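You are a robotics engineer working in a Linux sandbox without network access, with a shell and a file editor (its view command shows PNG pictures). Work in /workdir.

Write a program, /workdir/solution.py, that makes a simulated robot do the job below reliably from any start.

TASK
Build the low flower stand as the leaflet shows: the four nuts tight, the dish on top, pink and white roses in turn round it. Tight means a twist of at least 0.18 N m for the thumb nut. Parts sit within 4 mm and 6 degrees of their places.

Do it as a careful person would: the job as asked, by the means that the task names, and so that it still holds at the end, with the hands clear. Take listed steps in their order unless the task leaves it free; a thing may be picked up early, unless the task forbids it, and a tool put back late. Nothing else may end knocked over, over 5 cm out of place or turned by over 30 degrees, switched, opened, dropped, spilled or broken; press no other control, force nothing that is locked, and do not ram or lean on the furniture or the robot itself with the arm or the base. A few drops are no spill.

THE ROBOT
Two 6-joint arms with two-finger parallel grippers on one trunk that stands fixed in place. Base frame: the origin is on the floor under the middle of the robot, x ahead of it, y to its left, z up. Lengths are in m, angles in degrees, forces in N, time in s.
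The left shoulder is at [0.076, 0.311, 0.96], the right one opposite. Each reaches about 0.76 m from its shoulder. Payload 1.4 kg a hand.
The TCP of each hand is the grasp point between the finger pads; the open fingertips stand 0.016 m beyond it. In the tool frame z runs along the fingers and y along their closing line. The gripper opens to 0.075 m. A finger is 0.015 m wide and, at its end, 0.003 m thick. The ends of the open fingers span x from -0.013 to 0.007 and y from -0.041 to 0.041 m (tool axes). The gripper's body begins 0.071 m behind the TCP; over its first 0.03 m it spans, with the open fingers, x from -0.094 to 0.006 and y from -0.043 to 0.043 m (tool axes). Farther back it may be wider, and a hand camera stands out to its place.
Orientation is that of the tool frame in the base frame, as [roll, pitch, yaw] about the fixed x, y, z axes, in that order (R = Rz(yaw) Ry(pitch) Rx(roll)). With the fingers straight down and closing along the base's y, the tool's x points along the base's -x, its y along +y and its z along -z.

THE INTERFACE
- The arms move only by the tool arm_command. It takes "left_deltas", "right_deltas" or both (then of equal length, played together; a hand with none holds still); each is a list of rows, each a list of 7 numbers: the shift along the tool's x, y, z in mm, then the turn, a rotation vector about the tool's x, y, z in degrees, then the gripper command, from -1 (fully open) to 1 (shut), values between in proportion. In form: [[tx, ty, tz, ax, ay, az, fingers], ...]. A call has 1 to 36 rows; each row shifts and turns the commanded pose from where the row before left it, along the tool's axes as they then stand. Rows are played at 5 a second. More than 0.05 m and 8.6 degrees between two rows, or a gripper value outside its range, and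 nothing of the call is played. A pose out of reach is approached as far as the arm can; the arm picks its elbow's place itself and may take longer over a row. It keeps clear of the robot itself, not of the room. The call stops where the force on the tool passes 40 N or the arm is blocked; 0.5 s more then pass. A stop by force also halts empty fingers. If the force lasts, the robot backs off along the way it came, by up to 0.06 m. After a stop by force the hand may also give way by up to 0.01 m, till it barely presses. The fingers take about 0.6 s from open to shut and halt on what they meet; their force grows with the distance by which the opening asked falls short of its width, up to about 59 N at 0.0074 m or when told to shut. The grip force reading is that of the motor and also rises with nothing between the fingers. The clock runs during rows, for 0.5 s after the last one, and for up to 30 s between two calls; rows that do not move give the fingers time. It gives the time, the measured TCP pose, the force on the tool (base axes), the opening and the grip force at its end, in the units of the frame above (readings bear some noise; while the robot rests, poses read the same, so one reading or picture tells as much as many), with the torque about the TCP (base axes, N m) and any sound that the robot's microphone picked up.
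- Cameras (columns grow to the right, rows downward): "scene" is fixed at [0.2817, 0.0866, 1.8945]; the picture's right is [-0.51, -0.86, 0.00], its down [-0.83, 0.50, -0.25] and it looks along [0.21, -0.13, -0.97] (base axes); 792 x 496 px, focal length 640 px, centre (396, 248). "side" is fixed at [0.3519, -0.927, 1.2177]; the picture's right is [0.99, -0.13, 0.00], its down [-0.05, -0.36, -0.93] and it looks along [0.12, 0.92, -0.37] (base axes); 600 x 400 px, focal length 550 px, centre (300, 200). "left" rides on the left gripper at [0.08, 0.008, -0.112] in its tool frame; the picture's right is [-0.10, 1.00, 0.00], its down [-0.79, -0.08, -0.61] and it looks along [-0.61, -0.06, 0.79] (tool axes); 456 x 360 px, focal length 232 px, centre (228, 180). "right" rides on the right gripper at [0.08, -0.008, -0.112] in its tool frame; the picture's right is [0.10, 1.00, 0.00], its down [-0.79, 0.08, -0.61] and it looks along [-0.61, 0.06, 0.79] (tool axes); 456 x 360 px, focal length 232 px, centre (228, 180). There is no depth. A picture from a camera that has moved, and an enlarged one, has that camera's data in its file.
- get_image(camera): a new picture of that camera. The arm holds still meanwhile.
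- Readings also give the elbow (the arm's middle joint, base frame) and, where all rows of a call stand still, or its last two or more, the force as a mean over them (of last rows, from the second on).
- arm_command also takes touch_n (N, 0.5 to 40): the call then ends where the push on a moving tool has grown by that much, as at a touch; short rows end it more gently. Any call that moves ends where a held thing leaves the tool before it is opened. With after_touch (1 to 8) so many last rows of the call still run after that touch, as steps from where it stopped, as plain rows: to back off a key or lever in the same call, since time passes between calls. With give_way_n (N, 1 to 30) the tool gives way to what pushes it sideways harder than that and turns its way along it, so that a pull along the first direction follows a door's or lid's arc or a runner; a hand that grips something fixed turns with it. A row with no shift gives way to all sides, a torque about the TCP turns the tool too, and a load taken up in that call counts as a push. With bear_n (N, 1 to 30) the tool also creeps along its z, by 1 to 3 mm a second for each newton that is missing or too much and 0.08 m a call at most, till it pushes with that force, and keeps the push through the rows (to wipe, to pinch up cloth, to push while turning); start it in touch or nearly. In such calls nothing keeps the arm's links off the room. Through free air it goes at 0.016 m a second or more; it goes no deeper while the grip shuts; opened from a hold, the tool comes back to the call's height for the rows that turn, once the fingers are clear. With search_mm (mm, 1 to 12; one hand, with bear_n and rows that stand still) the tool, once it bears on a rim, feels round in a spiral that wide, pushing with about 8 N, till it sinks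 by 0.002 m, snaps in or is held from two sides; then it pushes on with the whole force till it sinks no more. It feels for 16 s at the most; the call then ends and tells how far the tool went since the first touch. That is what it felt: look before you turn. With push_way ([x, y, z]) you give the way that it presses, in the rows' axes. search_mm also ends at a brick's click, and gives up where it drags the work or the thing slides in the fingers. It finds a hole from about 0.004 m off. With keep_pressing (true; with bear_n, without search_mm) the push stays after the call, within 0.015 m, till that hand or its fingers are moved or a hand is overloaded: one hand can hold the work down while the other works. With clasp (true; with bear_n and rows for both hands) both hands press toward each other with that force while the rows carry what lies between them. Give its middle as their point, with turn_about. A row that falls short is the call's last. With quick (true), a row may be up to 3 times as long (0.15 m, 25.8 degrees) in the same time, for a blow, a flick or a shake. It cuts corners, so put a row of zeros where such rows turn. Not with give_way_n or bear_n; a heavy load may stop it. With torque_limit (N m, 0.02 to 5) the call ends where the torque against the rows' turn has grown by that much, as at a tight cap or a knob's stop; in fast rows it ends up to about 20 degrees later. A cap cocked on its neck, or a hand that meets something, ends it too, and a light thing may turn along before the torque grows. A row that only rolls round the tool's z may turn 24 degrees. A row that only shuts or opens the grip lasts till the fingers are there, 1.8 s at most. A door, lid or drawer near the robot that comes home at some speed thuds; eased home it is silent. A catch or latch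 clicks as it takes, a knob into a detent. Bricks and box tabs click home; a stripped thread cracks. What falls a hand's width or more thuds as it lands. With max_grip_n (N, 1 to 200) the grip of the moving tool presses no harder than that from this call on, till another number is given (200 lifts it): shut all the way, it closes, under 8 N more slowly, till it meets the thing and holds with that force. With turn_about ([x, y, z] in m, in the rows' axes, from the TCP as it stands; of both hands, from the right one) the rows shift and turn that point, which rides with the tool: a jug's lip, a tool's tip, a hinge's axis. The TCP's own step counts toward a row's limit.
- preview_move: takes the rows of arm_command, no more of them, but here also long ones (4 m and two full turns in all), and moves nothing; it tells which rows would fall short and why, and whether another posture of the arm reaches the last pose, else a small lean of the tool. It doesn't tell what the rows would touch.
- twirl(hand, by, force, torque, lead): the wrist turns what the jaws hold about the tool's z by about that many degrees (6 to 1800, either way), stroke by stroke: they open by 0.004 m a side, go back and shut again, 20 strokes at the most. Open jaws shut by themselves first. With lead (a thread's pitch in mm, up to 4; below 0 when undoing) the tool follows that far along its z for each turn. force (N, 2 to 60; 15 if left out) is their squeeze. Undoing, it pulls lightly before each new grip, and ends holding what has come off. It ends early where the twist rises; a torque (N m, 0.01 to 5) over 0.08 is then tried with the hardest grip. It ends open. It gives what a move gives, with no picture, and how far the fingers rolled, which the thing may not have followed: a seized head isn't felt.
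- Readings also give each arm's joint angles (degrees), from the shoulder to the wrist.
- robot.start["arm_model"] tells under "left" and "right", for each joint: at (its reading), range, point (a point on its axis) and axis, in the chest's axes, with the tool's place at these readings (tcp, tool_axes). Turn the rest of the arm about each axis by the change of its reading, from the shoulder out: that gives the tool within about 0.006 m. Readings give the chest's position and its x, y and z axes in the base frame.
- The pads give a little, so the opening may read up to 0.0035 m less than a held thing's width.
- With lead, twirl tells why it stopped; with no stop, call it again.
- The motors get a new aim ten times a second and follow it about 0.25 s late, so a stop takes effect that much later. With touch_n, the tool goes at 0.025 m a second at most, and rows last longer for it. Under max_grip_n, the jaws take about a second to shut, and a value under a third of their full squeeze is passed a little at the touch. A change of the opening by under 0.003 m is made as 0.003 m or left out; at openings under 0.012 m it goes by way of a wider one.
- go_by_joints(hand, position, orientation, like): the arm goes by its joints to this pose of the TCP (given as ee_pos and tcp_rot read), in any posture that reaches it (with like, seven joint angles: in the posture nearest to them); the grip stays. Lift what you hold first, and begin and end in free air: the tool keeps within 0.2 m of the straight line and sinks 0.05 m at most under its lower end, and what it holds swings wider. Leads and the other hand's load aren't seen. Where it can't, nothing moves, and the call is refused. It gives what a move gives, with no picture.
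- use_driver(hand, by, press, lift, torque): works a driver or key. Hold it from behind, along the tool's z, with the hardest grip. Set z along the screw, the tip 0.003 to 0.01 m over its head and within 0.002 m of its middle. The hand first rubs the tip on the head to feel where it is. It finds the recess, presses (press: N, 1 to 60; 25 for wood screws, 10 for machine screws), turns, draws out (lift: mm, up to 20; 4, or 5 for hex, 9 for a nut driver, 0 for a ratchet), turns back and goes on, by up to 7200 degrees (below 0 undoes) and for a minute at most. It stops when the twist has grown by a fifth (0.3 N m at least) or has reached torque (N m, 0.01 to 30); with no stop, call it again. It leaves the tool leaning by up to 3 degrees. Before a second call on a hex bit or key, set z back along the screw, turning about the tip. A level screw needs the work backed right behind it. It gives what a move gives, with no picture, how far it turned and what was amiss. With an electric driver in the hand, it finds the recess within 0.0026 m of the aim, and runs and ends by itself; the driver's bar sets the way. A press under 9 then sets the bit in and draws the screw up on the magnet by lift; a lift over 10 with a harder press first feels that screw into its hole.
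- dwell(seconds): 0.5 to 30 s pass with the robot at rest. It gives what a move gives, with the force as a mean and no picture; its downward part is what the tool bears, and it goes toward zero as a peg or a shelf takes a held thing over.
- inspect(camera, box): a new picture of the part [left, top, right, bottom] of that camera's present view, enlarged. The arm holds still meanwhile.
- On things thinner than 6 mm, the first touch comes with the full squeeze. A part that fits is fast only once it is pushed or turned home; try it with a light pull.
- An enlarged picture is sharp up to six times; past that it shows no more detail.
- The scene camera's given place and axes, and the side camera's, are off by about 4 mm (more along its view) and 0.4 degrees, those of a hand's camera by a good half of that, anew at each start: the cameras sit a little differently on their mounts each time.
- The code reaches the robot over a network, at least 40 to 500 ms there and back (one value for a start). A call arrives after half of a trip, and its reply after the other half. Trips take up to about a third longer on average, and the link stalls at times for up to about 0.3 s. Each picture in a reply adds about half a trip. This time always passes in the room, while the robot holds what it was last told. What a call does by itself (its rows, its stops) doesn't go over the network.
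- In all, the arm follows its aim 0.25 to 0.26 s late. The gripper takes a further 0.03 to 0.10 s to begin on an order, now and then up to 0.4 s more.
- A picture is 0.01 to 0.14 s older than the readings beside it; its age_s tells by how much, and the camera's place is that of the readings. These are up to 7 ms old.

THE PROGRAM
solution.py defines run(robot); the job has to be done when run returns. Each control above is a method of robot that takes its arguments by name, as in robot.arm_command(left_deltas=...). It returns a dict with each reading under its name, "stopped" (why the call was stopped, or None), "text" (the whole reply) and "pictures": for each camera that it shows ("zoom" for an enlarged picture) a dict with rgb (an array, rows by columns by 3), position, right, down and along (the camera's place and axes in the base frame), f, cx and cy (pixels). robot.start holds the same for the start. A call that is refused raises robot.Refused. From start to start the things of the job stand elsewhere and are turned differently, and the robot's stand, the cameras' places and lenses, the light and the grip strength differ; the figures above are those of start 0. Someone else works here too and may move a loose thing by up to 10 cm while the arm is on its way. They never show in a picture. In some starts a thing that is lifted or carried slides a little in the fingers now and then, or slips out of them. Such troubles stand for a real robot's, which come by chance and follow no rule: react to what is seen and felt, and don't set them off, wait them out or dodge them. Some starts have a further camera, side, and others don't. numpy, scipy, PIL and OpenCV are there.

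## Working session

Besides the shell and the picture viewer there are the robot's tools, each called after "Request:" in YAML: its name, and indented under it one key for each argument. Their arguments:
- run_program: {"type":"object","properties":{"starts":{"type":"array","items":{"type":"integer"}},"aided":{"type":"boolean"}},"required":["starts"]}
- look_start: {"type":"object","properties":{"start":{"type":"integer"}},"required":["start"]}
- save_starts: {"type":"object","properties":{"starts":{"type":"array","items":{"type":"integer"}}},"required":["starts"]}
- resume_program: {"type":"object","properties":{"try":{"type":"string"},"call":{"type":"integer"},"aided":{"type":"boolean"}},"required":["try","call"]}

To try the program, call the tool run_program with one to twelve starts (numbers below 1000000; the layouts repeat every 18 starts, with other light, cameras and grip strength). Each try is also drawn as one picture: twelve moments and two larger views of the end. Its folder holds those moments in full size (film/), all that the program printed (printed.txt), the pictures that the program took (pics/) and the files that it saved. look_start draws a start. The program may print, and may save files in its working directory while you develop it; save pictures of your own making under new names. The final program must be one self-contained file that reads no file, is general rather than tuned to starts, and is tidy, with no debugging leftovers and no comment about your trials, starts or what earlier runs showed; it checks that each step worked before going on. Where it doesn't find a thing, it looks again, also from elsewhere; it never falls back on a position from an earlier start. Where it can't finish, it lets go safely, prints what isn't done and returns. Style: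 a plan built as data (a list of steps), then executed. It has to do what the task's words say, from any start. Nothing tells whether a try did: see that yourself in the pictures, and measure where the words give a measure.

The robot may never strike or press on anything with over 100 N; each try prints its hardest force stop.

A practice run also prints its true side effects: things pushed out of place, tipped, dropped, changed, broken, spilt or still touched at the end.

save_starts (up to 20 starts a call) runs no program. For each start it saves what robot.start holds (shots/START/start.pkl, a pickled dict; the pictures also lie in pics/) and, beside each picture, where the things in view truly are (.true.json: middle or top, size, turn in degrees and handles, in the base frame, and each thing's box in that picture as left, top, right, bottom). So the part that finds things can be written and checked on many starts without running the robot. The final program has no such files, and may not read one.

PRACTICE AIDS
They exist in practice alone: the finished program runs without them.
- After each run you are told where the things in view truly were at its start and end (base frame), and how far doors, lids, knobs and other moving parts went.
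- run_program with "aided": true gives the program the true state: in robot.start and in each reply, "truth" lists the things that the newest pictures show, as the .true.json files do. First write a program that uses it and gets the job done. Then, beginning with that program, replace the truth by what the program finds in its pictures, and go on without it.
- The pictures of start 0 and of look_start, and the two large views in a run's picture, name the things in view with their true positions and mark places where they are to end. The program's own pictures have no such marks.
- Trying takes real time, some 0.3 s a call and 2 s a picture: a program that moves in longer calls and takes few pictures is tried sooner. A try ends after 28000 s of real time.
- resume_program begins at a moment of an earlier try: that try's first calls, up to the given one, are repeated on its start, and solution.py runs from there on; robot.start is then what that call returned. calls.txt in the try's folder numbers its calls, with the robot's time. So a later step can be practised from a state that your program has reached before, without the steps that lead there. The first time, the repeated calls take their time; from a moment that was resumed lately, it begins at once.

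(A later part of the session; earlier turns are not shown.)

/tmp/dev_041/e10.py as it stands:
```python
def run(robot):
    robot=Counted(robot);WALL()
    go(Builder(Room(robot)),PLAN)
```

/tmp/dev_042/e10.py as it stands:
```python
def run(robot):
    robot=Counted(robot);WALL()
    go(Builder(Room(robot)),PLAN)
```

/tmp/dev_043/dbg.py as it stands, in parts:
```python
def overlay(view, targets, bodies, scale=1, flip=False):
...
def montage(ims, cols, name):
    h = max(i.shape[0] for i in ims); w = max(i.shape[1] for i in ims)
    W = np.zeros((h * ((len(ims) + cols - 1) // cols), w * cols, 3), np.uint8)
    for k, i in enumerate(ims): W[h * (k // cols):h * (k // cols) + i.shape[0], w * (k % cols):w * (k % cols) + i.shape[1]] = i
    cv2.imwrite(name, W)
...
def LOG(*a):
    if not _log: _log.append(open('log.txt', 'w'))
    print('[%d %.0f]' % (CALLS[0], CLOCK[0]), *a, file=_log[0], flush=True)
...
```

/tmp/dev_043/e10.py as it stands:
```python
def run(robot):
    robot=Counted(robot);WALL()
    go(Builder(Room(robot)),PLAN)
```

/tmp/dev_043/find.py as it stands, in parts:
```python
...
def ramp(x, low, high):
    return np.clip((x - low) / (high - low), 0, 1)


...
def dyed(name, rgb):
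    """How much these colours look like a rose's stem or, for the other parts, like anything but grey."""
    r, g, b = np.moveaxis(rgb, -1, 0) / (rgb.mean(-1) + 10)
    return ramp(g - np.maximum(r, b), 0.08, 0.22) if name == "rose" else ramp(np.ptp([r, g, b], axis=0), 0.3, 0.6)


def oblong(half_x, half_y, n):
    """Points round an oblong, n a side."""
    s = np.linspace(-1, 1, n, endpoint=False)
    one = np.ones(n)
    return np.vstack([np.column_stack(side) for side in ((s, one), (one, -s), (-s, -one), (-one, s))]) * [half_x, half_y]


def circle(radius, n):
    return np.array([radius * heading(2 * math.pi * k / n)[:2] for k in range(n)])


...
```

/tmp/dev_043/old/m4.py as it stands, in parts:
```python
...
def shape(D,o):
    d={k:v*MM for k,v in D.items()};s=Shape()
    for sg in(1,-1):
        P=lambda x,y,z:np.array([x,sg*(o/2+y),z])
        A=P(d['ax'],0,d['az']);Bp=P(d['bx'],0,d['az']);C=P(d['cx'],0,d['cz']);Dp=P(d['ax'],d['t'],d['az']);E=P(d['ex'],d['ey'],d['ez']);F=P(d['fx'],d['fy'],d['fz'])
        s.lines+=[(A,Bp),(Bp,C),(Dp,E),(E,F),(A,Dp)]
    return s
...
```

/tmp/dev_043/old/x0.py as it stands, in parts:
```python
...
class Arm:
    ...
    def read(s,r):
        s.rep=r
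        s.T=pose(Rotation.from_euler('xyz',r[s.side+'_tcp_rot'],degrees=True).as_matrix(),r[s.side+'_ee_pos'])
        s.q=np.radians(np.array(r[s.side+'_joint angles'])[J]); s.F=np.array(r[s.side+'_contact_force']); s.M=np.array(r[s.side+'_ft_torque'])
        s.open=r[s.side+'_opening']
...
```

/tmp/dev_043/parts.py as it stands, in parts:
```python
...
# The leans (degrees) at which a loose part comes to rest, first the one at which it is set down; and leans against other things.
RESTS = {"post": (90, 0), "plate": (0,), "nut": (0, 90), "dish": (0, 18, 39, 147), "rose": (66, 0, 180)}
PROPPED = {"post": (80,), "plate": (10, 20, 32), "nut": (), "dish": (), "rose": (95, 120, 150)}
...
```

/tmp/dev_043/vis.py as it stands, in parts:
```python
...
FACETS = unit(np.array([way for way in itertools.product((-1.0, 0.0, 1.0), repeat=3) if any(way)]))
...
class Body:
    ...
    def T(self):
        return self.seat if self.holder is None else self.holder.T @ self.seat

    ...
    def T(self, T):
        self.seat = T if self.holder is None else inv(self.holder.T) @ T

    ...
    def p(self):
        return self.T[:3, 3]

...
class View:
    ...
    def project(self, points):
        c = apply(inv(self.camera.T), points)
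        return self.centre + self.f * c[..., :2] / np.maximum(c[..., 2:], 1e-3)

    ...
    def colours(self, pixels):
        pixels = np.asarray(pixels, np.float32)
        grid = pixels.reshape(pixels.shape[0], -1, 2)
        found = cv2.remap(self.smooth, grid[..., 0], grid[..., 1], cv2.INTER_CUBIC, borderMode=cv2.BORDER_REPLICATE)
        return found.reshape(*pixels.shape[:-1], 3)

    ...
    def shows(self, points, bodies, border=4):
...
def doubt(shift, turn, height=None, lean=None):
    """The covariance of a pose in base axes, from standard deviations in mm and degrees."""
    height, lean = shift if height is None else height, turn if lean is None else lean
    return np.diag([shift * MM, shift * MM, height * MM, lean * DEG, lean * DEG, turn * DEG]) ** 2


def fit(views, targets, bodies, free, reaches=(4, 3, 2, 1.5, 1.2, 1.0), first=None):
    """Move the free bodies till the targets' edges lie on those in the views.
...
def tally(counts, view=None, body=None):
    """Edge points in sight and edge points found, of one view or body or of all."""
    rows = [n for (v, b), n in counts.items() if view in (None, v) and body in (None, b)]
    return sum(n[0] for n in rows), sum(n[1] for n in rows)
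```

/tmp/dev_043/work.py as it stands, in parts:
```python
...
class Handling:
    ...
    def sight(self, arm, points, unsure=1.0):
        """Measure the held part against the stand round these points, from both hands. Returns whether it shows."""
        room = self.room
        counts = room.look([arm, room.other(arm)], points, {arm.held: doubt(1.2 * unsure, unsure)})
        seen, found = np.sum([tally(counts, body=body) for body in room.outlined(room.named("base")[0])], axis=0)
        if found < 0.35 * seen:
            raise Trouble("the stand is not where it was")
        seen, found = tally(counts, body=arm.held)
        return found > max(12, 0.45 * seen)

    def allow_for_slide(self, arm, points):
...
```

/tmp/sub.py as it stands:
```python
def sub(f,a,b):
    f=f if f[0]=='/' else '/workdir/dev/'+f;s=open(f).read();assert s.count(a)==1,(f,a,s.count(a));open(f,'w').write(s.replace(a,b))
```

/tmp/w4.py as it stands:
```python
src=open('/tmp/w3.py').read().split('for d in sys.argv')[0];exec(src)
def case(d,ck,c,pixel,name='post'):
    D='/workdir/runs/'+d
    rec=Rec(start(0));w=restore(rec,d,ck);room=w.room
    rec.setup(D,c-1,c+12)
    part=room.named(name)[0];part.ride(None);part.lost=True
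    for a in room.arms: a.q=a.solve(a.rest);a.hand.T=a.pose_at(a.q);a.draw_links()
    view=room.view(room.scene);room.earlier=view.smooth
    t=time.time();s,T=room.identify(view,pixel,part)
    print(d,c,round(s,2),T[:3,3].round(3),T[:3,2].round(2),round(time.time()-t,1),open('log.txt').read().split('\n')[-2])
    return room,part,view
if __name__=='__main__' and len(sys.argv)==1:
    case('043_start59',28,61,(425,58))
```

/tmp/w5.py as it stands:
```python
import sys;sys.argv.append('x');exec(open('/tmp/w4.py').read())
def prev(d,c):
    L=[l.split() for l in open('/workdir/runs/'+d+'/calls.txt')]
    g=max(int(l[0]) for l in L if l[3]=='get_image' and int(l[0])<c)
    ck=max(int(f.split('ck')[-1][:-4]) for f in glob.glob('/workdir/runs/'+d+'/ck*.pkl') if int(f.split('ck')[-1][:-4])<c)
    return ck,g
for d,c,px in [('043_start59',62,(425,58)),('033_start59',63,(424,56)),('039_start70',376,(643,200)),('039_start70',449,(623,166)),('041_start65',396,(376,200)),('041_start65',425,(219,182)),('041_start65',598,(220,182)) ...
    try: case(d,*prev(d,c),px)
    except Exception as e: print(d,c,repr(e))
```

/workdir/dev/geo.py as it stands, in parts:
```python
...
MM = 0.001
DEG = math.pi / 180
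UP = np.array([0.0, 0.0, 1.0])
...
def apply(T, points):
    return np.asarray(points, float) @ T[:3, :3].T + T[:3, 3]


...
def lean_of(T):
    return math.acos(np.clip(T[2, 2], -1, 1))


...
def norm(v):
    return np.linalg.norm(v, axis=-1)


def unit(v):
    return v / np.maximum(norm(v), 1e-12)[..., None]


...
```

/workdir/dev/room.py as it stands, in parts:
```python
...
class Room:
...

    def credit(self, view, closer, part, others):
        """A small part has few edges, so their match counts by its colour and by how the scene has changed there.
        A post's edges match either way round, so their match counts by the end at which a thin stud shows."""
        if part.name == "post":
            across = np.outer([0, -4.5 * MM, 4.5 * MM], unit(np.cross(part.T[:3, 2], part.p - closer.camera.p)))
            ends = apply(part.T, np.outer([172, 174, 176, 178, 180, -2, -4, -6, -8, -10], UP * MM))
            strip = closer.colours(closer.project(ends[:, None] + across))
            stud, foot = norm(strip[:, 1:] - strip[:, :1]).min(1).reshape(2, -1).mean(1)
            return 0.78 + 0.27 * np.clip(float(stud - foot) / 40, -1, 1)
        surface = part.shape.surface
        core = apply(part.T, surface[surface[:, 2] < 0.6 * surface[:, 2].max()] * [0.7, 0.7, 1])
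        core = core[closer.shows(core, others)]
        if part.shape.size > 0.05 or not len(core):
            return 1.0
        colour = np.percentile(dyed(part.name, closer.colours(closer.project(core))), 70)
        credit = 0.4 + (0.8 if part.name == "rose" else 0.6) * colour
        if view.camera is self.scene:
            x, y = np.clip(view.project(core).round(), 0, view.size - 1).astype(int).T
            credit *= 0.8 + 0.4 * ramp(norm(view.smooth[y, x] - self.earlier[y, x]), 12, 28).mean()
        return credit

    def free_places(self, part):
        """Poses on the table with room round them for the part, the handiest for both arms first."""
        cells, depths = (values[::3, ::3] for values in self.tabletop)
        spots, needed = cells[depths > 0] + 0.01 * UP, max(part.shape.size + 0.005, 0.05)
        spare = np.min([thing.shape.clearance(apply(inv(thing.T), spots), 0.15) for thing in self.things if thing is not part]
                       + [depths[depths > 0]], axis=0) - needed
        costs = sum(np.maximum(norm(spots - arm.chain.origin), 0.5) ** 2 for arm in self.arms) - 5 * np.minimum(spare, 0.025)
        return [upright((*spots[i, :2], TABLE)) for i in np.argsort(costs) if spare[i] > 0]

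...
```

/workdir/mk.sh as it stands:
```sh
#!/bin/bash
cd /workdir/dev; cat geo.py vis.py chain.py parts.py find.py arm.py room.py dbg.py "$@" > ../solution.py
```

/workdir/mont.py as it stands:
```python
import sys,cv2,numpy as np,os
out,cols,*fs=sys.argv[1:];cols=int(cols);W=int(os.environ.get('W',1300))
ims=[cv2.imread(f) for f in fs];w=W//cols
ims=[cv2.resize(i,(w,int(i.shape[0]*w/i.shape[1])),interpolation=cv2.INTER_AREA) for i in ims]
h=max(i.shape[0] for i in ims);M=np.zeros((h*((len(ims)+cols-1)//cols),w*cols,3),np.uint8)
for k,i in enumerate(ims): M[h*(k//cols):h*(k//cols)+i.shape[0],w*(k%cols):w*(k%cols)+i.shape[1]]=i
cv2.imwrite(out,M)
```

```bash
cd /workdir; python - <<'EOF'
exec(open('/tmp/sub.py').read())
sub('work.py','''        """Measure the held part against the stand round these points, from both hands. Returns whether it shows."""
''','''        """Measure the held part against the stand round these points, from both hands.
        Returns whether it shows; a rose that stands in its hole may be hidden by the dish's rim and the fingers."""
''')
sub('work.py','''        return found > max(12, 0.45 * seen)
''','''        return found > max(12, 0.45 * seen) or (arm.held.name == "rose" and not arm.load and seen < 27)
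''')
EOF
for s in 56 61 62; do echo == $s; grep -n "DROP nut\|TRUTH\|SEARCH nut\|TROUBLE\|option nut\|!!\|FAILED\|shut\|RELAY\|DONE nut\|SWUNG nut" runs/043_start$s/log.txt | awk -F: 'f||/DROP nut/{f=1;print}' | cut -c1-190 > /tmp/x.txt; n=$(grep -n "FAILED nut" /tmp/x.txt | head -1 | cut -d: -f1); sed -n "$((n>38?n-38:1)),$((n+1))p" /tmp/x.txt; done
```

```text
== 56
899:[599 1157] shut 0.0238 20.9 [-1.86 -0.45  0.06  0.19  0.23 -0.02]
909:[606 1176] SWUNG nut [0.62 0.77 0.62] [ 1.51 -2.58  0.21 -1.01 -2.06 -0.03]
980:[643 1230] TROUBLE the nut lies badly in the fingers 
984:[653 1243] RELAY nut [0.37 0.01 0.74] 0
995:[668 1268] SEARCH nut scene [0.   0.81] (array([0.37, 0.01, 0.74]), 0)
996:[668 1268] option nut left 0.3 [0.38 0.12 0.75] 90 to [0.61 0.07 0.92] (7, 42, 58)
1008:[680 1298] shut 0.0241 21.3 [0.13 0.34 0.27 0.04 0.18 0.08]
1024:[690 1321] SWUNG nut [0.19 0.31 0.32] [-17.22   2.6    2.42  12.62  45.09  -1.  ]
1026:[690 1321] TROUBLE the nut is not seen in the fingers 
1029:[699 1333] RELAY nut [0.37 0.12 0.75] 60
1049:[719 1362] SEARCH nut scene [0.   0.42 0.05 0.   0.   0.   0.  ] (array([0.38, 0.09, 0.74]), 0)
1052:[720 1362] SEARCH nut scene [0.   0.42] (array([0.38, 0.09, 0.74]), 0)
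1060:[725 1374] SEARCH nut left [0.   0.43] (array([0.38, 0.09, 0.75]), 90)
1075:[735 1391] SEARCH nut right [0.   0.31 0.1  0.28 0.34] (array([ 0.44, -0.07,  0.78]), 0)
1092:[746 1409] SEARCH nut left [0.   0.33 0.37 0.3  0.36 0.26] (array([0.46, 0.06, 0.79]), 90)
1109:[757 1427] SEARCH nut right [0.   0.25 0.35 0.42 0.19 0.38] (array([ 0.46, -0.06,  0.79]), 90)
1110:[757 1427] TROUBLE a nut is nowhere to be seen 
1124:[772 1440] SEARCH nut scene [0.   0.42 0.06 0.   0.   0.   0.  ] (array([0.38, 0.09, 0.74]), 0)
1127:[773 1440] SEARCH nut scene [0.   0.42] (array([0.38, 0.09, 0.74]), 0)
1137:[779 1452] SEARCH nut left [0.   0.38 0.  ] (array([0.38, 0.09, 0.75]), 90)
1152:[789 1469] SEARCH nut right [0.   0.27 0.3  0.04 0.31] (array([0.45, 0.05, 0.77]), 0)
1169:[800 1487] SEARCH nut left [0.   0.28 0.3  0.39 0.38 0.37] (array([0.47, 0.07, 0.78]), 0)
1188:[812 1505] SEARCH nut right [0.   0.21 0.36 0.19 0.37 0.4  0.4 ] (array([ 0.46, -0.06,  0.79]), 90)
1189:[812 1505] TROUBLE a nut is nowhere to be seen 
1203:[827 1518] SEARCH nut scene [0.   0.42 0.05 0.   0.   0.   0.  ] (array([0.38, 0.09, 0.74]), 0)
1206:[828 1518] SEARCH nut scene [0.   0.42] (array([0.38, 0.09, 0.74]), 0)
1214:[833 1530] SEARCH nut left [0.   0.29] (array([0.38, 0.09, 0.75]), 90)
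1229:[843 1547] SEARCH nut right [0.   0.27 0.3  0.18 0.07] (array([0.45, 0.05, 0.78]), 90)
1246:[854 1565] SEARCH nut left [0.   0.34 0.4  0.27 0.37 0.28] (array([0.46, 0.08, 0.79]), 90)
1263:[865 1583] SEARCH nut right [0.   0.25 0.33 0.35 0.15 0.38] (array([ 0.45, -0.08,  0.79]), 90)
1264:[865 1583] TROUBLE a nut is nowhere to be seen 
1278:[880 1595] SEARCH nut scene [0.   0.42 0.05 0.   0.   0.   0.  ] (array([0.38, 0.09, 0.74]), 0)
1281:[881 1595] SEARCH nut scene [0.   0.42] (array([0.38, 0.09, 0.74]), 0)
1291:[887 1608] SEARCH nut left [0.   0.36 0.  ] (array([0.39, 0.08, 0.75]), 90)
1304:[896 1625] SEARCH nut right [0.   0.29 0.   0.3 ] (array([0.45, 0.05, 0.77]), 0)
1323:[908 1643] SEARCH nut left [0.   0.33 0.38 0.24 0.41 0.33 0.24] (array([0.46, 0.08, 0.79]), 90)
1342:[920 1661] SEARCH nut right [0.   0.26 0.37 0.19 0.39 0.41 0.36] (array([ 0.46, -0.06,  0.79]), 90)
1343:[920 1661] TROUBLE a nut is nowhere to be seen 
1344:[920 1661] FAILED nut 0
1346:[922 1668] TRUTH [[0.379, 0.088, 0.751], [0.374, 0.008, 0.751]]
== 61
560:[419 858] SEARCH nut left [0.   0.14 0.49 0.13 0.31] (array([0.47, 0.07, 0.79]), 90)
575:[429 877] SEARCH nut right [0.   0.23 0.32 0.39 0.  ] (array([ 0.47, -0.07,  0.79]), 90)
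576:[429 877] TROUBLE a nut is nowhere to be seen 
582:[440 890] SEARCH nut scene [0.   0.42 0.  ] (array([0.38, 0.11, 0.74]), 0)
585:[441 890] SEARCH nut scene [0.   0.45] (array([0.38, 0.11, 0.74]), 0)
597:[448 902] SEARCH nut left [0.   0.3  0.28 0.26] (array([0.45, 0.08, 0.79]), 90)
614:[459 922] SEARCH nut right [0.   0.34 0.31 0.32 0.37 0.46] (array([0.46, 0.03, 0.78]), 90)
627:[468 942] SEARCH nut left [0.   0.14 0.33 0.1 ] (array([ 0.47, -0.05,  0.79]), 90)
646:[480 961] SEARCH nut right [0.   0.25 0.38 0.39 0.4  0.36 0.  ] (array([ 0.47, -0.07,  0.79]), 90)
647:[480 961] TROUBLE a nut is nowhere to be seen 
653:[491 976] SEARCH nut scene [0.   0.42 0.  ] (array([0.38, 0.11, 0.74]), 0)
656:[492 976] SEARCH nut scene [0.   0.45] (array([0.38, 0.11, 0.74]), 0)
670:[500 988] SEARCH nut left [0.   0.31 0.29 0.28 0.11] (array([0.44, 0.08, 0.79]), 90)
689:[512 1007] SEARCH nut right [0.   0.32 0.18 0.35 0.35 0.4  0.41] (array([ 0.47, -0.07,  0.79]), 90)
702:[521 1028] SEARCH nut left [0.   0.15 0.41 0.34] (array([0.47, 0.07, 0.79]), 90)
717:[531 1047] SEARCH nut right [0.   0.19 0.31 0.36 0.38] (array([0.59, 0.06, 0.79]), 90)
718:[531 1047] TROUBLE a nut is nowhere to be seen 
724:[542 1060] SEARCH nut scene [0.   0.43 0.  ] (array([0.39, 0.12, 0.75]), 90)
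727:[543 1060] SEARCH nut scene [0.   0.43] (array([0.38, 0.11, 0.74]), 0)
741:[551 1072] SEARCH nut left [0.   0.43 0.29 0.24 0.17] (array([0.45, 0.08, 0.78]), 0)
758:[562 1092] SEARCH nut right [0.   0.34 0.23 0.36 0.38 0.38] (array([0.47, 0.06, 0.78]), 90)
769:[570 1112] SEARCH nut left [0.   0.15 0.3 ] (array([ 0.46, -0.05,  0.79]), 90)
786:[581 1130] SEARCH nut right [0.   0.25 0.37 0.4  0.43 0.  ] (array([0.59, 0.06, 0.78]), 0)
787:[581 1130] TROUBLE a nut is nowhere to be seen 
793:[592 1145] SEARCH nut scene [0.   0.42 0.  ] (array([0.38, 0.11, 0.74]), 0)
796:[593 1145] SEARCH nut scene [0.   0.43] (array([0.38, 0.11, 0.74]), 0)
810:[601 1156] SEARCH nut left [0.   0.29 0.23 0.3  0.27] (array([0.57, 0.07, 0.79]), 90)
825:[611 1175] SEARCH nut right [0.   0.28 0.25 0.34 0.34] (array([0.46, 0.05, 0.77]), 0)
836:[619 1194] SEARCH nut left [0.   0.14 0.33] (array([ 0.47, -0.05,  0.79]), 90)
851:[629 1211] SEARCH nut right [0.   0.27 0.34 0.38 0.36] (array([ 0.46, -0.07,  0.78]), 0)
852:[629 1211] TROUBLE a nut is nowhere to be seen 
858:[640 1223] SEARCH nut scene [0.   0.42 0.  ] (array([0.38, 0.11, 0.74]), 0)
861:[641 1223] SEARCH nut scene [0.   0.45] (array([0.38, 0.11, 0.74]), 0)
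875:[649 1235] SEARCH nut left [0.   0.27 0.28 0.27 0.23] (array([ 0.46, -0.04,  0.79]), 90)
892:[660 1254] SEARCH nut right [0.   0.31 0.19 0.41 0.32 0.34] (array([0.46, 0.03, 0.78]), 90)
905:[669 1273] SEARCH nut left [0.   0.16 0.39 0.33] (array([0.46, 0.07, 0.78]), 0)
920:[679 1291] SEARCH nut right [0.   0.23 0.33 0.4  0.15] (array([ 0.47, -0.07,  0.78]), 0)
921:[679 1291] TROUBLE a nut is nowhere to be seen 
922:[679 1291] FAILED nut 0
924:[681 1296] TRUTH [[0.37, 0.107, 0.751], [0.417, 0.356, 0.751]]
== 62
595:[438 980] SEARCH nut scene [0.   0.45 0.   0.   0.   0.15 0.  ] (array([0.45, 0.25, 0.74]), 0)
613:[448 999] SEARCH nut left [0.   0.53 0.3  0.54 0.29 0.37 0.49] (array([0.44, 0.08, 0.78]), 90)
632:[460 1024] SEARCH nut right [0.   0.34 0.26 0.28 0.47 0.38 0.33] (array([ 0.44, -0.07,  0.78]), 90)
651:[472 1048] SEARCH nut left [0.   0.51 0.33 0.4  0.39 0.3  0.52] (array([0.45, 0.26, 0.74]), 0)
670:[484 1072] SEARCH nut right [0.   0.32 0.35 0.31 0.33 0.26 0.39] (array([0.45, 0.26, 0.74]), 0)
671:[484 1072] option nut left 0.56 [0.44 0.08 0.78] 90 to [0.47 0.07 0.92] (7, 42, 66)
682:[496 1115] shut 0.0 41.9 [ 0.41 -0.83  0.58 -0.49  0.03  0.16]
683:[496 1115] TROUBLE the nut is not between the fingers 
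690:[508 1131] SEARCH nut scene [0.   0.45 0.  ] (array([0.45, 0.25, 0.74]), 0)
703:[514 1131] SEARCH nut scene [0.   0.44 0.   0.   0.   0.14 0.  ] (array([0.45, 0.25, 0.74]), 0)
704:[514 1131] option nut left 0.64 [0.44 0.08 0.79] 88 to [0.47 0.07 0.92] (7, 42, 58)
714:[524 1168] shut 0.0 23.5 [ 0.5  -0.03  1.44  0.15 -0.14  0.07]
715:[524 1168] TROUBLE the nut is not between the fingers 
722:[536 1184] SEARCH nut scene [0.   0.44 0.  ] (array([0.45, 0.25, 0.74]), 0)
735:[542 1184] SEARCH nut scene [0.   0.44 0.   0.   0.   0.14 0.  ] (array([0.45, 0.25, 0.74]), 0)
736:[542 1184] option nut left 0.62 [0.44 0.08 0.79] 89 to [0.47 0.07 0.92] (7, 42, 66)
747:[552 1221] shut 0.0 21.9 [ 1.03 -0.42  1.58 -0.04 -0.34  0.08]
748:[552 1221] TROUBLE the nut is not between the fingers 
755:[564 1236] SEARCH nut scene [0.   0.44 0.  ] (array([0.45, 0.25, 0.74]), 0)
768:[570 1236] SEARCH nut scene [0.   0.44 0.   0.   0.   0.15 0.  ] (array([0.45, 0.25, 0.74]), 0)
769:[570 1236] option nut left 0.46 [0.44 0.09 0.79] 90 to [0.47 0.07 0.92] (7, 42, 66)
782:[587 1286] shut 0.0 30.7 [ 2.49 -0.59  3.63 -0.31 -0.72  0.31]
783:[587 1286] TROUBLE the nut is not between the fingers 
790:[599 1302] SEARCH nut scene [0.   0.44 0.  ] (array([0.45, 0.25, 0.74]), 0)
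803:[605 1302] SEARCH nut scene [0.   0.44 0.   0.   0.   0.14 0.  ] (array([0.45, 0.25, 0.74]), 0)
804:[605 1302] option nut left 0.69 [0.45 0.08 0.79] 87 to [0.47 0.07 0.92] (7, 42, 58)
814:[615 1336] shut 0.0 41.8 [ 1.25 -1.41  2.24  0.16 -0.24  0.04]
815:[615 1336] TROUBLE the nut is not between the fingers 
822:[627 1352] SEARCH nut scene [0.   0.44 0.  ] (array([0.45, 0.25, 0.74]), 0)
835:[633 1352] SEARCH nut scene [0.   0.44 0.   0.   0.   0.14 0.  ] (array([0.45, 0.25, 0.74]), 0)
836:[633 1352] option nut left 0.64 [0.44 0.08 0.78] 90 to [0.47 0.07 0.92] (7, 42, 66)
846:[643 1386] shut 0.0 37.7 [ 0.76 -0.73 -0.02 -0.14  0.06 -0.09]
847:[643 1386] TROUBLE the nut is not between the fingers 
854:[655 1401] SEARCH nut scene [0.   0.44 0.  ] (array([0.45, 0.25, 0.74]), 0)
867:[661 1401] SEARCH nut scene [0.   0.45 0.   0.   0.   0.14 0.  ] (array([0.45, 0.25, 0.74]), 0)
868:[661 1401] option nut left 0.62 [0.44 0.09 0.79] 89 to [0.47 0.07 0.92] (7, 42, 58)
881:[675 1447] shut 0.0 25.5 [-0.15  1.07 -0.39 -0.01 -0.2  -0.06]
882:[675 1447] TROUBLE the nut is not between the fingers 
883:[675 1447] FAILED nut 2
885:[677 1450] TRUTH [[0.606, 0.066, 0.934], [0.452, 0.242, 0.751]]
```

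```bash
cd /workdir; export OMP_NUM_THREADS=1; ./mk.sh work.py e10.py; grep -B14 "SEARCH nut scene" runs/043_start56/log.txt | grep "^\[7[01][0-9]" | head -6| cut -c1-220;  grep "^\[43[89]\|^\[44[01] " runs/043_start61/log.txt | cut -c1-220; grep "^\[50[78] " runs/043_start62/log.txt | cut -c1-220; python /tmp/dn.py runs/043_start56 712 715;  python /tmp/dn.py runs/043_start61 438 441; python /tmp/dn.py runs/043_start62 506 508
```

```text
[703 1348] sunk [-1.71 -0.02 -1.26  0.02  0.33  0.23]
[707 1354] route left 0 0 [27.34 30.  ]
[713 1362]   peak (356, 316) 53.7
[714 1362]   identify (356, 316) 0.0 [(np.float32(0.42), 0), (np.float32(0.18), 90), (np.float32(0.16), 90), (np.float32(0.15), 90), (np.float32(0.13), 90)]
[714 1362]   peak (284, 373) 42.1
[715 1362]   identify (284, 373) 0.0 [(np.float32(0.05), 90)]
[438 890]   peak (333, 246) 64.1
[439 890]   identify (333, 246) 0.0 [(np.float32(0.42), 0), (np.float32(0.39), 90), (np.float32(0.36), 90), (np.float32(0.35), 90), (np.float32(0.33), 90)]
[439 890]   peak (307, 209) 48.3
[440 890]   identify (307, 209) 0.0 []
[440 890] SEARCH nut scene [0.   0.42 0.  ] (array([0.38, 0.11, 0.74]), 0)
[440 890]   peak (333, 247) 68.1
[441 890]   identify (333, 247) 0.0 [(np.float32(0.45), 0), (np.float32(0.39), 90), (np.float32(0.36), 90), (np.float32(0.36), 90), (np.float32(0.35), 90)]
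[441 890] SEARCH nut scene [0.   0.45] (array([0.38, 0.11, 0.74]), 0)
[441 890] route left 0 0 [30. 30.]
[507 1131]   identify (320, 384) 0.0 [(np.float32(0.45), 0), (np.float32(0.14), 90), (np.float32(0.13), 90), (np.float32(0.13), 90), (np.float32(0.13), 90)]
[507 1131]   peak (298, 423) 41.2
[508 1131]   identify (298, 423) 0.0 []
[508 1131] SEARCH nut scene [0.   0.45 0.  ] (array([0.45, 0.25, 0.74]), 0)
[508 1131]   peak (320, 384) 55.0
714 ['runs/043_start56/d145_identify.jpg']   identify (356, 316) 0.0 [(np.float32(0.42), 0), (np.float32(0.18), 90), (np.float32(0.16
715 ['runs/043_start56/d146_identify.jpg']   identify (284, 373) 0.0 [(np.float32(0.05), 90)]
439 ['runs/043_start61/d094_identify.jpg']   identify (333, 246) 0.0 [(np.float32(0.42), 0), (np.float32(0.39), 90), (np.float32(0.36
441 ['runs/043_start61/d095_identify.jpg']   identify (333, 247) 0.0 [(np.float32(0.45), 0), (np.float32(0.39), 90), (np.float32(0.36
507 ['runs/043_start62/d103_identify.jpg']   identify (320, 384) 0.0 [(np.float32(0.45), 0), (np.float32(0.14), 90), (np.float32(0.13
```

```bash
cd /workdir; W=1800 python mont.py /tmp/m.jpg 3 runs/043_start56/d145_identify.jpg runs/043_start61/d094_identify.jpg runs/043_start62/d103_identify.jpg; grep -n -i "nut\b" dev/dims.py | head
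```

```text
7:    S['nut']=turned_part([(_nr,0),(_nr,_nh),(_nr2,_nh2),(_nr3,_nh3),(2,22)]).ring(0,0,0,_nr*MM).ring(0,0,_nh*MM,_nr*MM)
57:sel=[v for v in V if any(n in v.name for n in('nut','dish','rose','post_pre'))]
```

View /tmp/m.jpg

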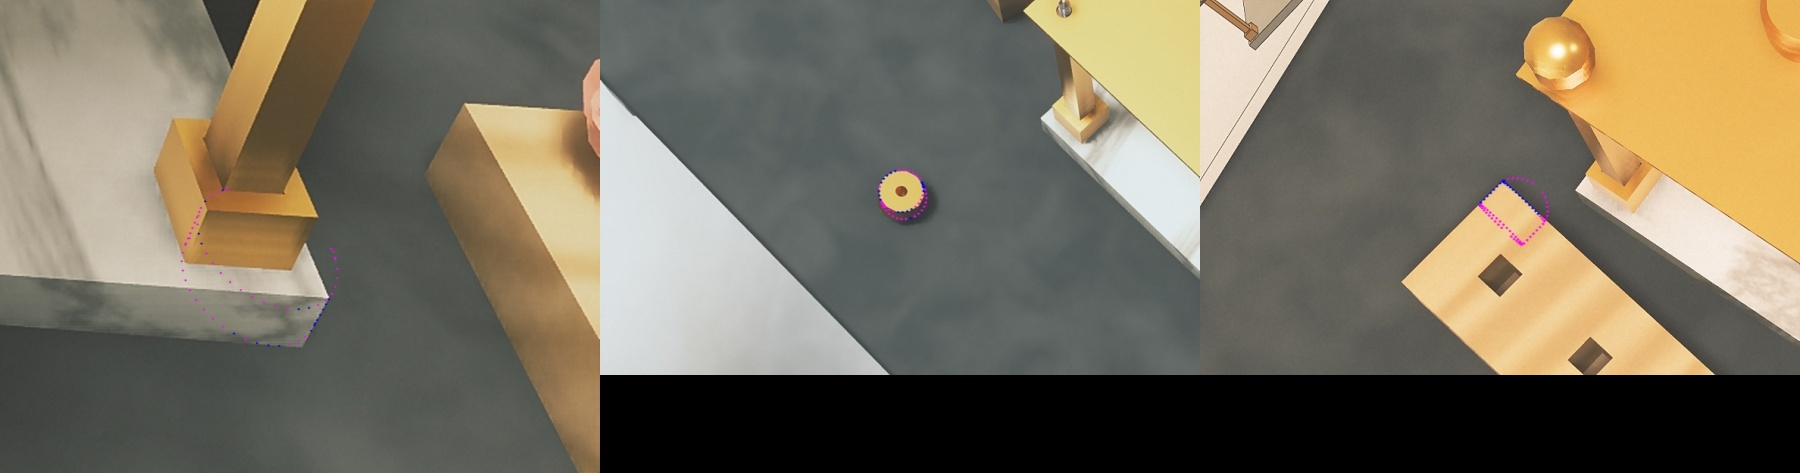

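```bash
cd /workdir; export OMP_NUM_THREADS=1; cat > /tmp/w7.py <<'EOF'
import sys;sys.argv.append('x');exec(open('/tmp/w5.py').read().split('for d,c,px')[0])
for d,c,px in [('043_start56',714,(356,316)),('043_start61',439,(333,246)),('043_start62',507,(320,384))]:
    room,part,view=case(d,*prev(d,c),px,'nut')
EOF
rm -f /tmp/o3/d*.jpg; python /tmp/w7.py; W=1800 python mont.py /tmp/m.jpg 3 /tmp/o3/d*identify.jpg
```

```text
043_start56 713 0.28 [0.38 0.09 0.74] [-0. -0.  1.] 0.5 [282 0]   identify (356, 316) 0.0 [(np.float32(0.28), 0), (np.float32(0.1), 90), (np.float32(0.1), 90), (np.float32(0.08), 90), (np.float32(0.07), 90)]
043_start61 438 0.29 [0.38 0.11 0.74] [ 0. -0.  1.] 0.4 [273 0]   identify (333, 246) 0.0 [(np.float32(0.29), 0), (np.float32(0.24), 90), (np.float32(0.23), 90), (np.float32(0.22), 90), (np.float32(0.22), 90)]
043_start62 506 0.3 [0.45 0.25 0.74] [-0. -0.  1.] 0.5 [403 0]   identify (320, 384) 0.0 [(np.float32(0.3), 0), (np.float32(0.09), 90), (np.float32(0.07), 90), (np.float32(0.07), 90), (np.float32(0.07), 90)]
```

View /tmp/m.jpg

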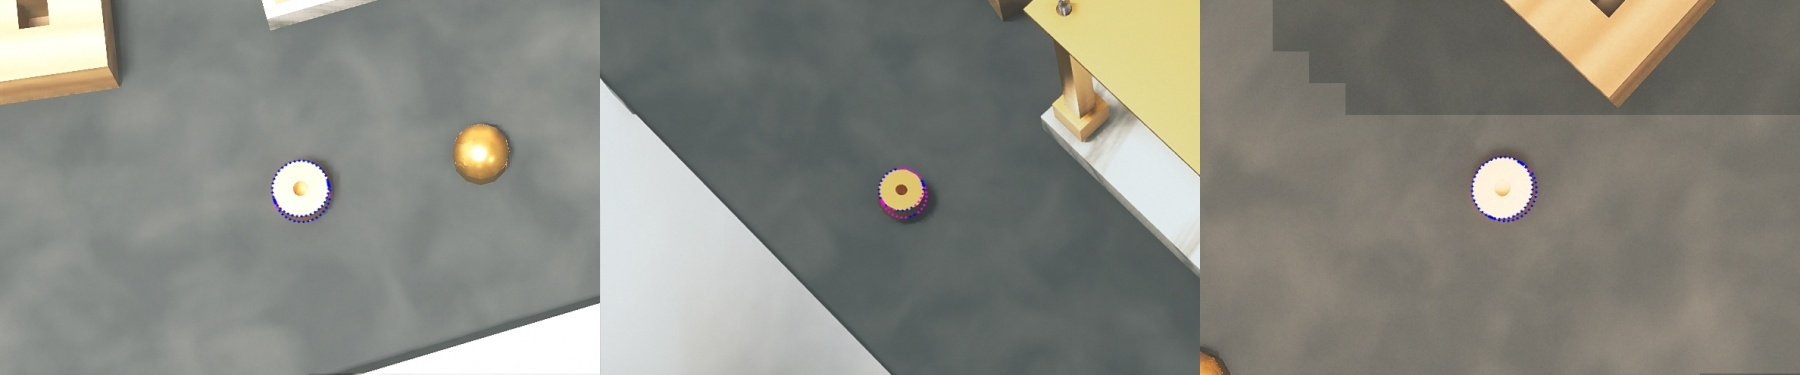

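```bash
cd /workdir; export OMP_NUM_THREADS=1; python - <<'EOF'
exec(open('/tmp/sub.py').read())
s=open('/workdir/dev/room.py').read()
a=s.index('    def credit(');b=s.index('    def free_places(')
s=s[:a]+'''    def credit(self, view, closer, part, others):
        """How much the match of a part's edges counts. A post's fit either way round, so its stud has to show.
        A small part has few, so it has to show by its colour and by a change of the scene."""
        if part.name == "post":
            return 0.78 + 0.27 * stud_shows(closer, part.T)
        surface = part.shape.surface
        core = apply(part.T, surface[surface[:, 2] < 0.6 * surface[:, 2].max()] * [0.7, 0.7, 1])
        core = core[closer.shows(core, others)]
        if part.shape.size > 0.05 or not len(core):
            return 1.0
        colour = np.percentile(dyed(part.name, closer.colours(closer.project(core))), 70)
        if part.name == "nut" and abs(part.T[2, 2]) > 0.9:
            underside = underside_shows(closer, np.append(part.p[:2], apply(part.T, surface)[:, 2].max()))
            colour = underside if part.T[2, 2] < 0 else colour * (1 - underside)
        credit = 0.4 + (0.8 if part.name == "rose" else 0.6) * colour
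        if view.camera is self.scene:
            x, y = np.clip(view.project(core).round(), 0, view.size - 1).astype(int).T
            credit *= 0.8 + 0.4 * ramp(norm(view.smooth[y, x] - self.earlier[y, x]), 12, 28).mean()
        return float(credit)

'''+s[b:]
open('/workdir/dev/room.py','w').write(s)
sub('parts.py','"nut": (0, 90), "dish"','"nut": (0, 90, 180), "dish"')
sub('find.py','''def oblong(half_x''','''def stud_shows(view, T):
    """From 1, if a thin stud shows at the top end of a post at T, to -1, if it shows at the foot."""
    across = np.outer([0, -4.5 * MM, 4.5 * MM], unit(np.cross(T[:3, 2], T[:3, 3] - view.camera.p)))
    ends = apply(T, np.outer([172, 174, 176, 178, 180, -2, -4, -6, -8, -10], UP * MM))
    strip = view.colours(view.project(ends[:, None] + across))
    top, foot = norm(strip[:, 1:] - strip[:, :1]).min(1).reshape(2, -1).mean(1)
    return np.clip(float(top - foot) / 40, -1, 1)


def underside_shows(view, p):
    """How much the level place round p looks like a nut's underside: an even face with a hole in it."""
    hole, *face = (view.colours(view.project(p + np.pad(circle(radius, 12), ((0, 0), (0, 1))) * MM)) for radius in (1.5, 5.5, 9))
    face = np.vstack(face)
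    spread, contrast = (np.percentile(norm(colours - np.median(face, 0)), 75) for colours in (face, hole))
    LOG('    under', round(spread), round(contrast))
    return ramp(spread, 22, 10) * ramp(contrast, 15, 35)


def oblong(half_x''')
EOF
./mk.sh work.py e10.py; sed -i 's/room.earlier=view.smooth/room.earlier=view.smooth*0/' /tmp/w4.py; python /tmp/w7.py; grep under /tmp/o3/log.txt
(PAR=1 python /tmp/w3.py 043_start5{3,4,5,6,7}:nut 041_start6{6,8,9}:nut > /tmp/a1.txt 2>&1 &  PAR=1 python /tmp/w3.py 043_start5{8,9}:nut 043_start6{0,1,2}:nut 041_start7{0,1,2,5}:nut > /tmp/a2.txt 2>&1; wait); cat /tmp/a1.txt /tmp/a2.txt | sed 's/\[\[.*\]\]//' | cut -c1-150; cat /tmp/o3_*/log.txt | grep -B2 "identify.*\[(0\.[6-9]\|identify.*\[(1\.[0-9]" | grep under | awk '{print $4,$5}' | sort -n | tr '\n' ';'
```

```text
043_start56 713 0.99 [0.38 0.09 0.76] [ 0.  0. -1.] 0.6 [282 0]   identify (356, 316) 0.0 [(0.99, 180), (0.42, 0), (0.17, 90), (0.17, 90), (0.15, 90)]
043_start61 438 0.46 [0.38 0.11 0.76] [-0.  0. -1.] 0.5 [273 0]   identify (333, 246) 0.0 [(0.46, 180), (0.39, 90), (0.37, 90), (0.36, 90), (0.35, 90)]
043_start62 506 1.03 [0.45 0.25 0.76] [ 0. -0. -1.] 0.6 [403 0]   identify (320, 384) 0.0 [(1.03, 180), (0.44, 0), (0.16, 90), (0.12, 90), (0.12, 90)]
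[282 0]     under 3 127
[282 0]     under 2 147
[273 0]     under 5 166
[273 0]     under 2 169
[403 0]     under 2 30
[403 0]     under 2 51
043_start53 314 nut found [0.38, 0.284, 0.751] 0  1 [' [0.   0.79']
043_start53 392 nut found [0.492, 0.302, 0.751] 0  1 [' [0.   0.86']
043_start53 455 nut WRONG [0.677, 0.176, 0.752] 90  1 [' [0.   0.67 0.  ']
043_start53 547 nut WRONG [0.555, 0.302, 0.751] 0  1 [' [0.   0.74']
043_start54 275 nut found [0.402, 0.283, 0.751] 0  1 [' [0.   0.71']
043_start54 345 nut WRONG [0.398, 0.183, 0.751] 0  1 [' [0.   0.68']
043_start54 413 nut WRONG [0.407, 0.142, 0.752] 90  1 [' [0.   0.73 0.  ']
043_start54 482 nut found [0.509, 0.396, 0.751] 0  2 [' [0.   0.62 0.48', ' [0.   0.63']
043_start55 294 nut found [0.384, 0.238, 0.751] 0  1 [' [0.   0.86']
043_start55 366 nut WRONG [0.354, 0.194, 0.751] 0  1 [' [0.   0.91']
043_start55 436 nut LOST [0.494, 0.215, 0.977] 0  2 [' [0.   0.33 0.  ', ' [0.   0.33 0.16']
043_start55 533 nut WRONG [0.481, 0.274, 0.751] 0  1 [' [0.   0.88']
043_start56 302 nut found [0.398, 0.197, 0.752] 90  1 [' [0.   0.73 0.  ']
043_start56 937 nut found [0.375, 0.008, 0.751] 0  1 [' [0.   0.74']
043_start56 1010 nut WRONG [0.517, 0.374, 0.751] 0  1 [' [0.   0.71 0.39']
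043_start56 1073 nut WRONG [0.556, 0.281, 0.751] 0  1 [' [0.   0.87']
043_start57 291 nut found [0.466, 0.218, 0.751] 0  1 [' [0.   0.94']
043_start57 366 nut WRONG [0.441, 0.151, 0.752] 90  1 [' [0.   0.65 0.  ']
043_start57 580 nut WRONG [0.439, 0.279, 0.751] 0  1 [' [0.   0.79']
043_start57 633 nut found [0.464, 0.222, 0.751] 0  1 [' [0.   0.86']
041_start66 297 nut LOST [0.496, 0.121, 1.019] 0  4 [' [0. 0.', ' [0.   0.2  0.   0.   0.15 0.   0.  ']
041_start66 766 nut found [0.39, 0.209, 0.752] 90  1 [' [0.   0.65 0.  ']
041_start68 301 nut found [0.254, 0.178, 0.751] 0  1 [' [0.   0.75']
041_start68 363 nut WRONG [0.431, 0.072, 0.751] 0  1 [' [0.   0.96']
043_start58 319 nut found [0.454, 0.21, 0.751] 0  1 [' [0.   0.86']
043_start58 387 nut found [0.532, 0.236, 0.751] 0  1 [' [0.   0.88']
043_start58 451 nut found [0.52, 0.251, 0.751] 0  1 [' [0.   0.38 0.9 ']
043_start58 510 nut WRONG [0.546, 0.26, 0.751] 0  1 [' [0.   0.82']
043_start59 626 nut WRONG [0.412, 0.061, 0.751] 0  1 [' [0.   0.73 0.  ']
043_start60 296 nut WRONG [0.396, 0.255, 0.751] 0  4 [' [0.   0.54 0.55', ' [0.   0.54 0.   0.   0.   0.03 0.02']
043_start60 412 nut WRONG [0.58, 0.257, 0.751] 0  1 [' [0.   0.86']
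043_start60 472 nut found [0.431, 0.318, 0.751] 0  1 [' [0.   0.69 0.35']
043_start60 550 nut found [0.5, 0.3, 0.751] 0  1 [' [0.   0.96']
043_start61 297 nut LOST [0.569, 0.082, 1.007] 0  3 [' [0. 0. 0.', ' [0.   0.   0.18 0.   0.21']
043_start61 699 nut WRONG [0.407, 0.276, 0.751] 0  1 [' [0. 1.']
043_start61 760 nut found [0.414, 0.254, 0.752] 90  1 [' [0.   0.62 0.  ']
043_start62 294 nut found [0.361, 0.319, 0.751] 0  1 [' [0.   0.72']
043_start62 353 nut WRONG [0.383, 0.231, 0.751] 0  1 [' [0.   0.74']
043_start62 420 nut found [0.445, 0.248, 0.751] 180  1 [' [0.   1.01']
043_start62 697 nut found [0.445, 0.248, 0.751] 180  2 [' [0.  0.  0.6', ' [0.   0.61 0.68']
041_start70 317 nut found [0.501, 0.319, 0.751] 0  1 [' [0.   0.88']
041_start70 388 nut found [0.333, 0.184, 0.752] 90  1 [' [0.   0.75 0.  ']
041_start75 312 nut found [0.576, 0.015, 0.927] 0  1 [' [0.   0.84']
041_start75 737 nut found [0.399, 0.32, 0.751] 0  1 [' [0.   0.85']
2 32;2 54;3 32;3 52;25 23;40 196;47 184;47 186;48 167;48 168;50 177;50 204;51 180;51 183;51 212;52 183;52 42;53 98;53 98;54 197;56 165;57 155;57 158;57 163;57 181;57 220;58 182;59 165;60 186;61 193;61 215;62 189;63 150;63 152;64 168;64 202;65 159;66 171;66 177;66 190;67 145;67 34;68 201;69 145;71 145;71 151;71 162;71 172;72 158;75 146;75 170;75 189;76 169;76 182;77 143;77 145;77 159;79 126;79 221;80 126;81 67;82 111;83 168;87 145;88 101;89 126;91 65;92 153;93 157;94 110;94 131;95 110;95 141;96 127;96 153;97 126;100 138;102 116;107 181;109 173;114 170;117 144;118 134;119 167;121 148;151 84;
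```

```bash
cd /workdir; export OMP_NUM_THREADS=1; sed -i 's/ramp(contrast, 15, 35)/ramp(contrast, 10, 25)/' dev/find.py; ./mk.sh work.py e10.py; cat > /tmp/w8.py <<'EOF'
import sys;sys.argv.append('x');exec(open('/tmp/w5.py').read().split('for d,c,px')[0])
ims=[]
for d,c,px in [('043_start56',714,(356,316)),('043_start61',439,(333,246)),('043_start62',507,(320,384))]:
    room,part,view=case(d,*prev(d,c),px,'nut')
    closer=room.view(room.scene,part.p+.03*FACETS);x,y=closer.project(part.p).astype(int)
    ims.append(overlay(closer,[part],room.things,4)[4*y-250:4*y+250,4*x-250:4*x+250])
    r=tally(fit([closer],[part],room.things,{part:doubt(10,8,2,15)}));print(r,lean_of(part.T)/DEG)
    ims.append(overlay(closer,[part],room.things,4)[4*y-250:4*y+250,4*x-250:4*x+250])
montage(ims[::2]+ims[1::2],3,'/tmp/m.jpg')
EOF
python /tmp/w8.py
```

```text
043_start56 713 0.99 [0.38 0.09 0.76] [ 0.  0. -1.] 0.6 [282 0]   identify (356, 316) 0.0 [(0.99, 180), (0.42, 0), (0.17, 90), (0.17, 90), (0.15, 90)]
(74, 70) 178.5350054946141
043_start61 438 0.46 [0.38 0.11 0.76] [-0.  0. -1.] 0.5 [273 0]   identify (333, 246) 0.0 [(0.46, 180), (0.39, 90), (0.37, 90), (0.36, 90), (0.35, 90)]
(58, 47) 167.01685610463133
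043_start62 506 1.03 [0.45 0.25 0.76] [ 0. -0. -1.] 0.5 [403 0]   identify (320, 384) 0.0 [(1.03, 180), (0.44, 0), (0.16, 90), (0.12, 90), (0.12, 90)]
(63, 60) 178.87834853896229
```

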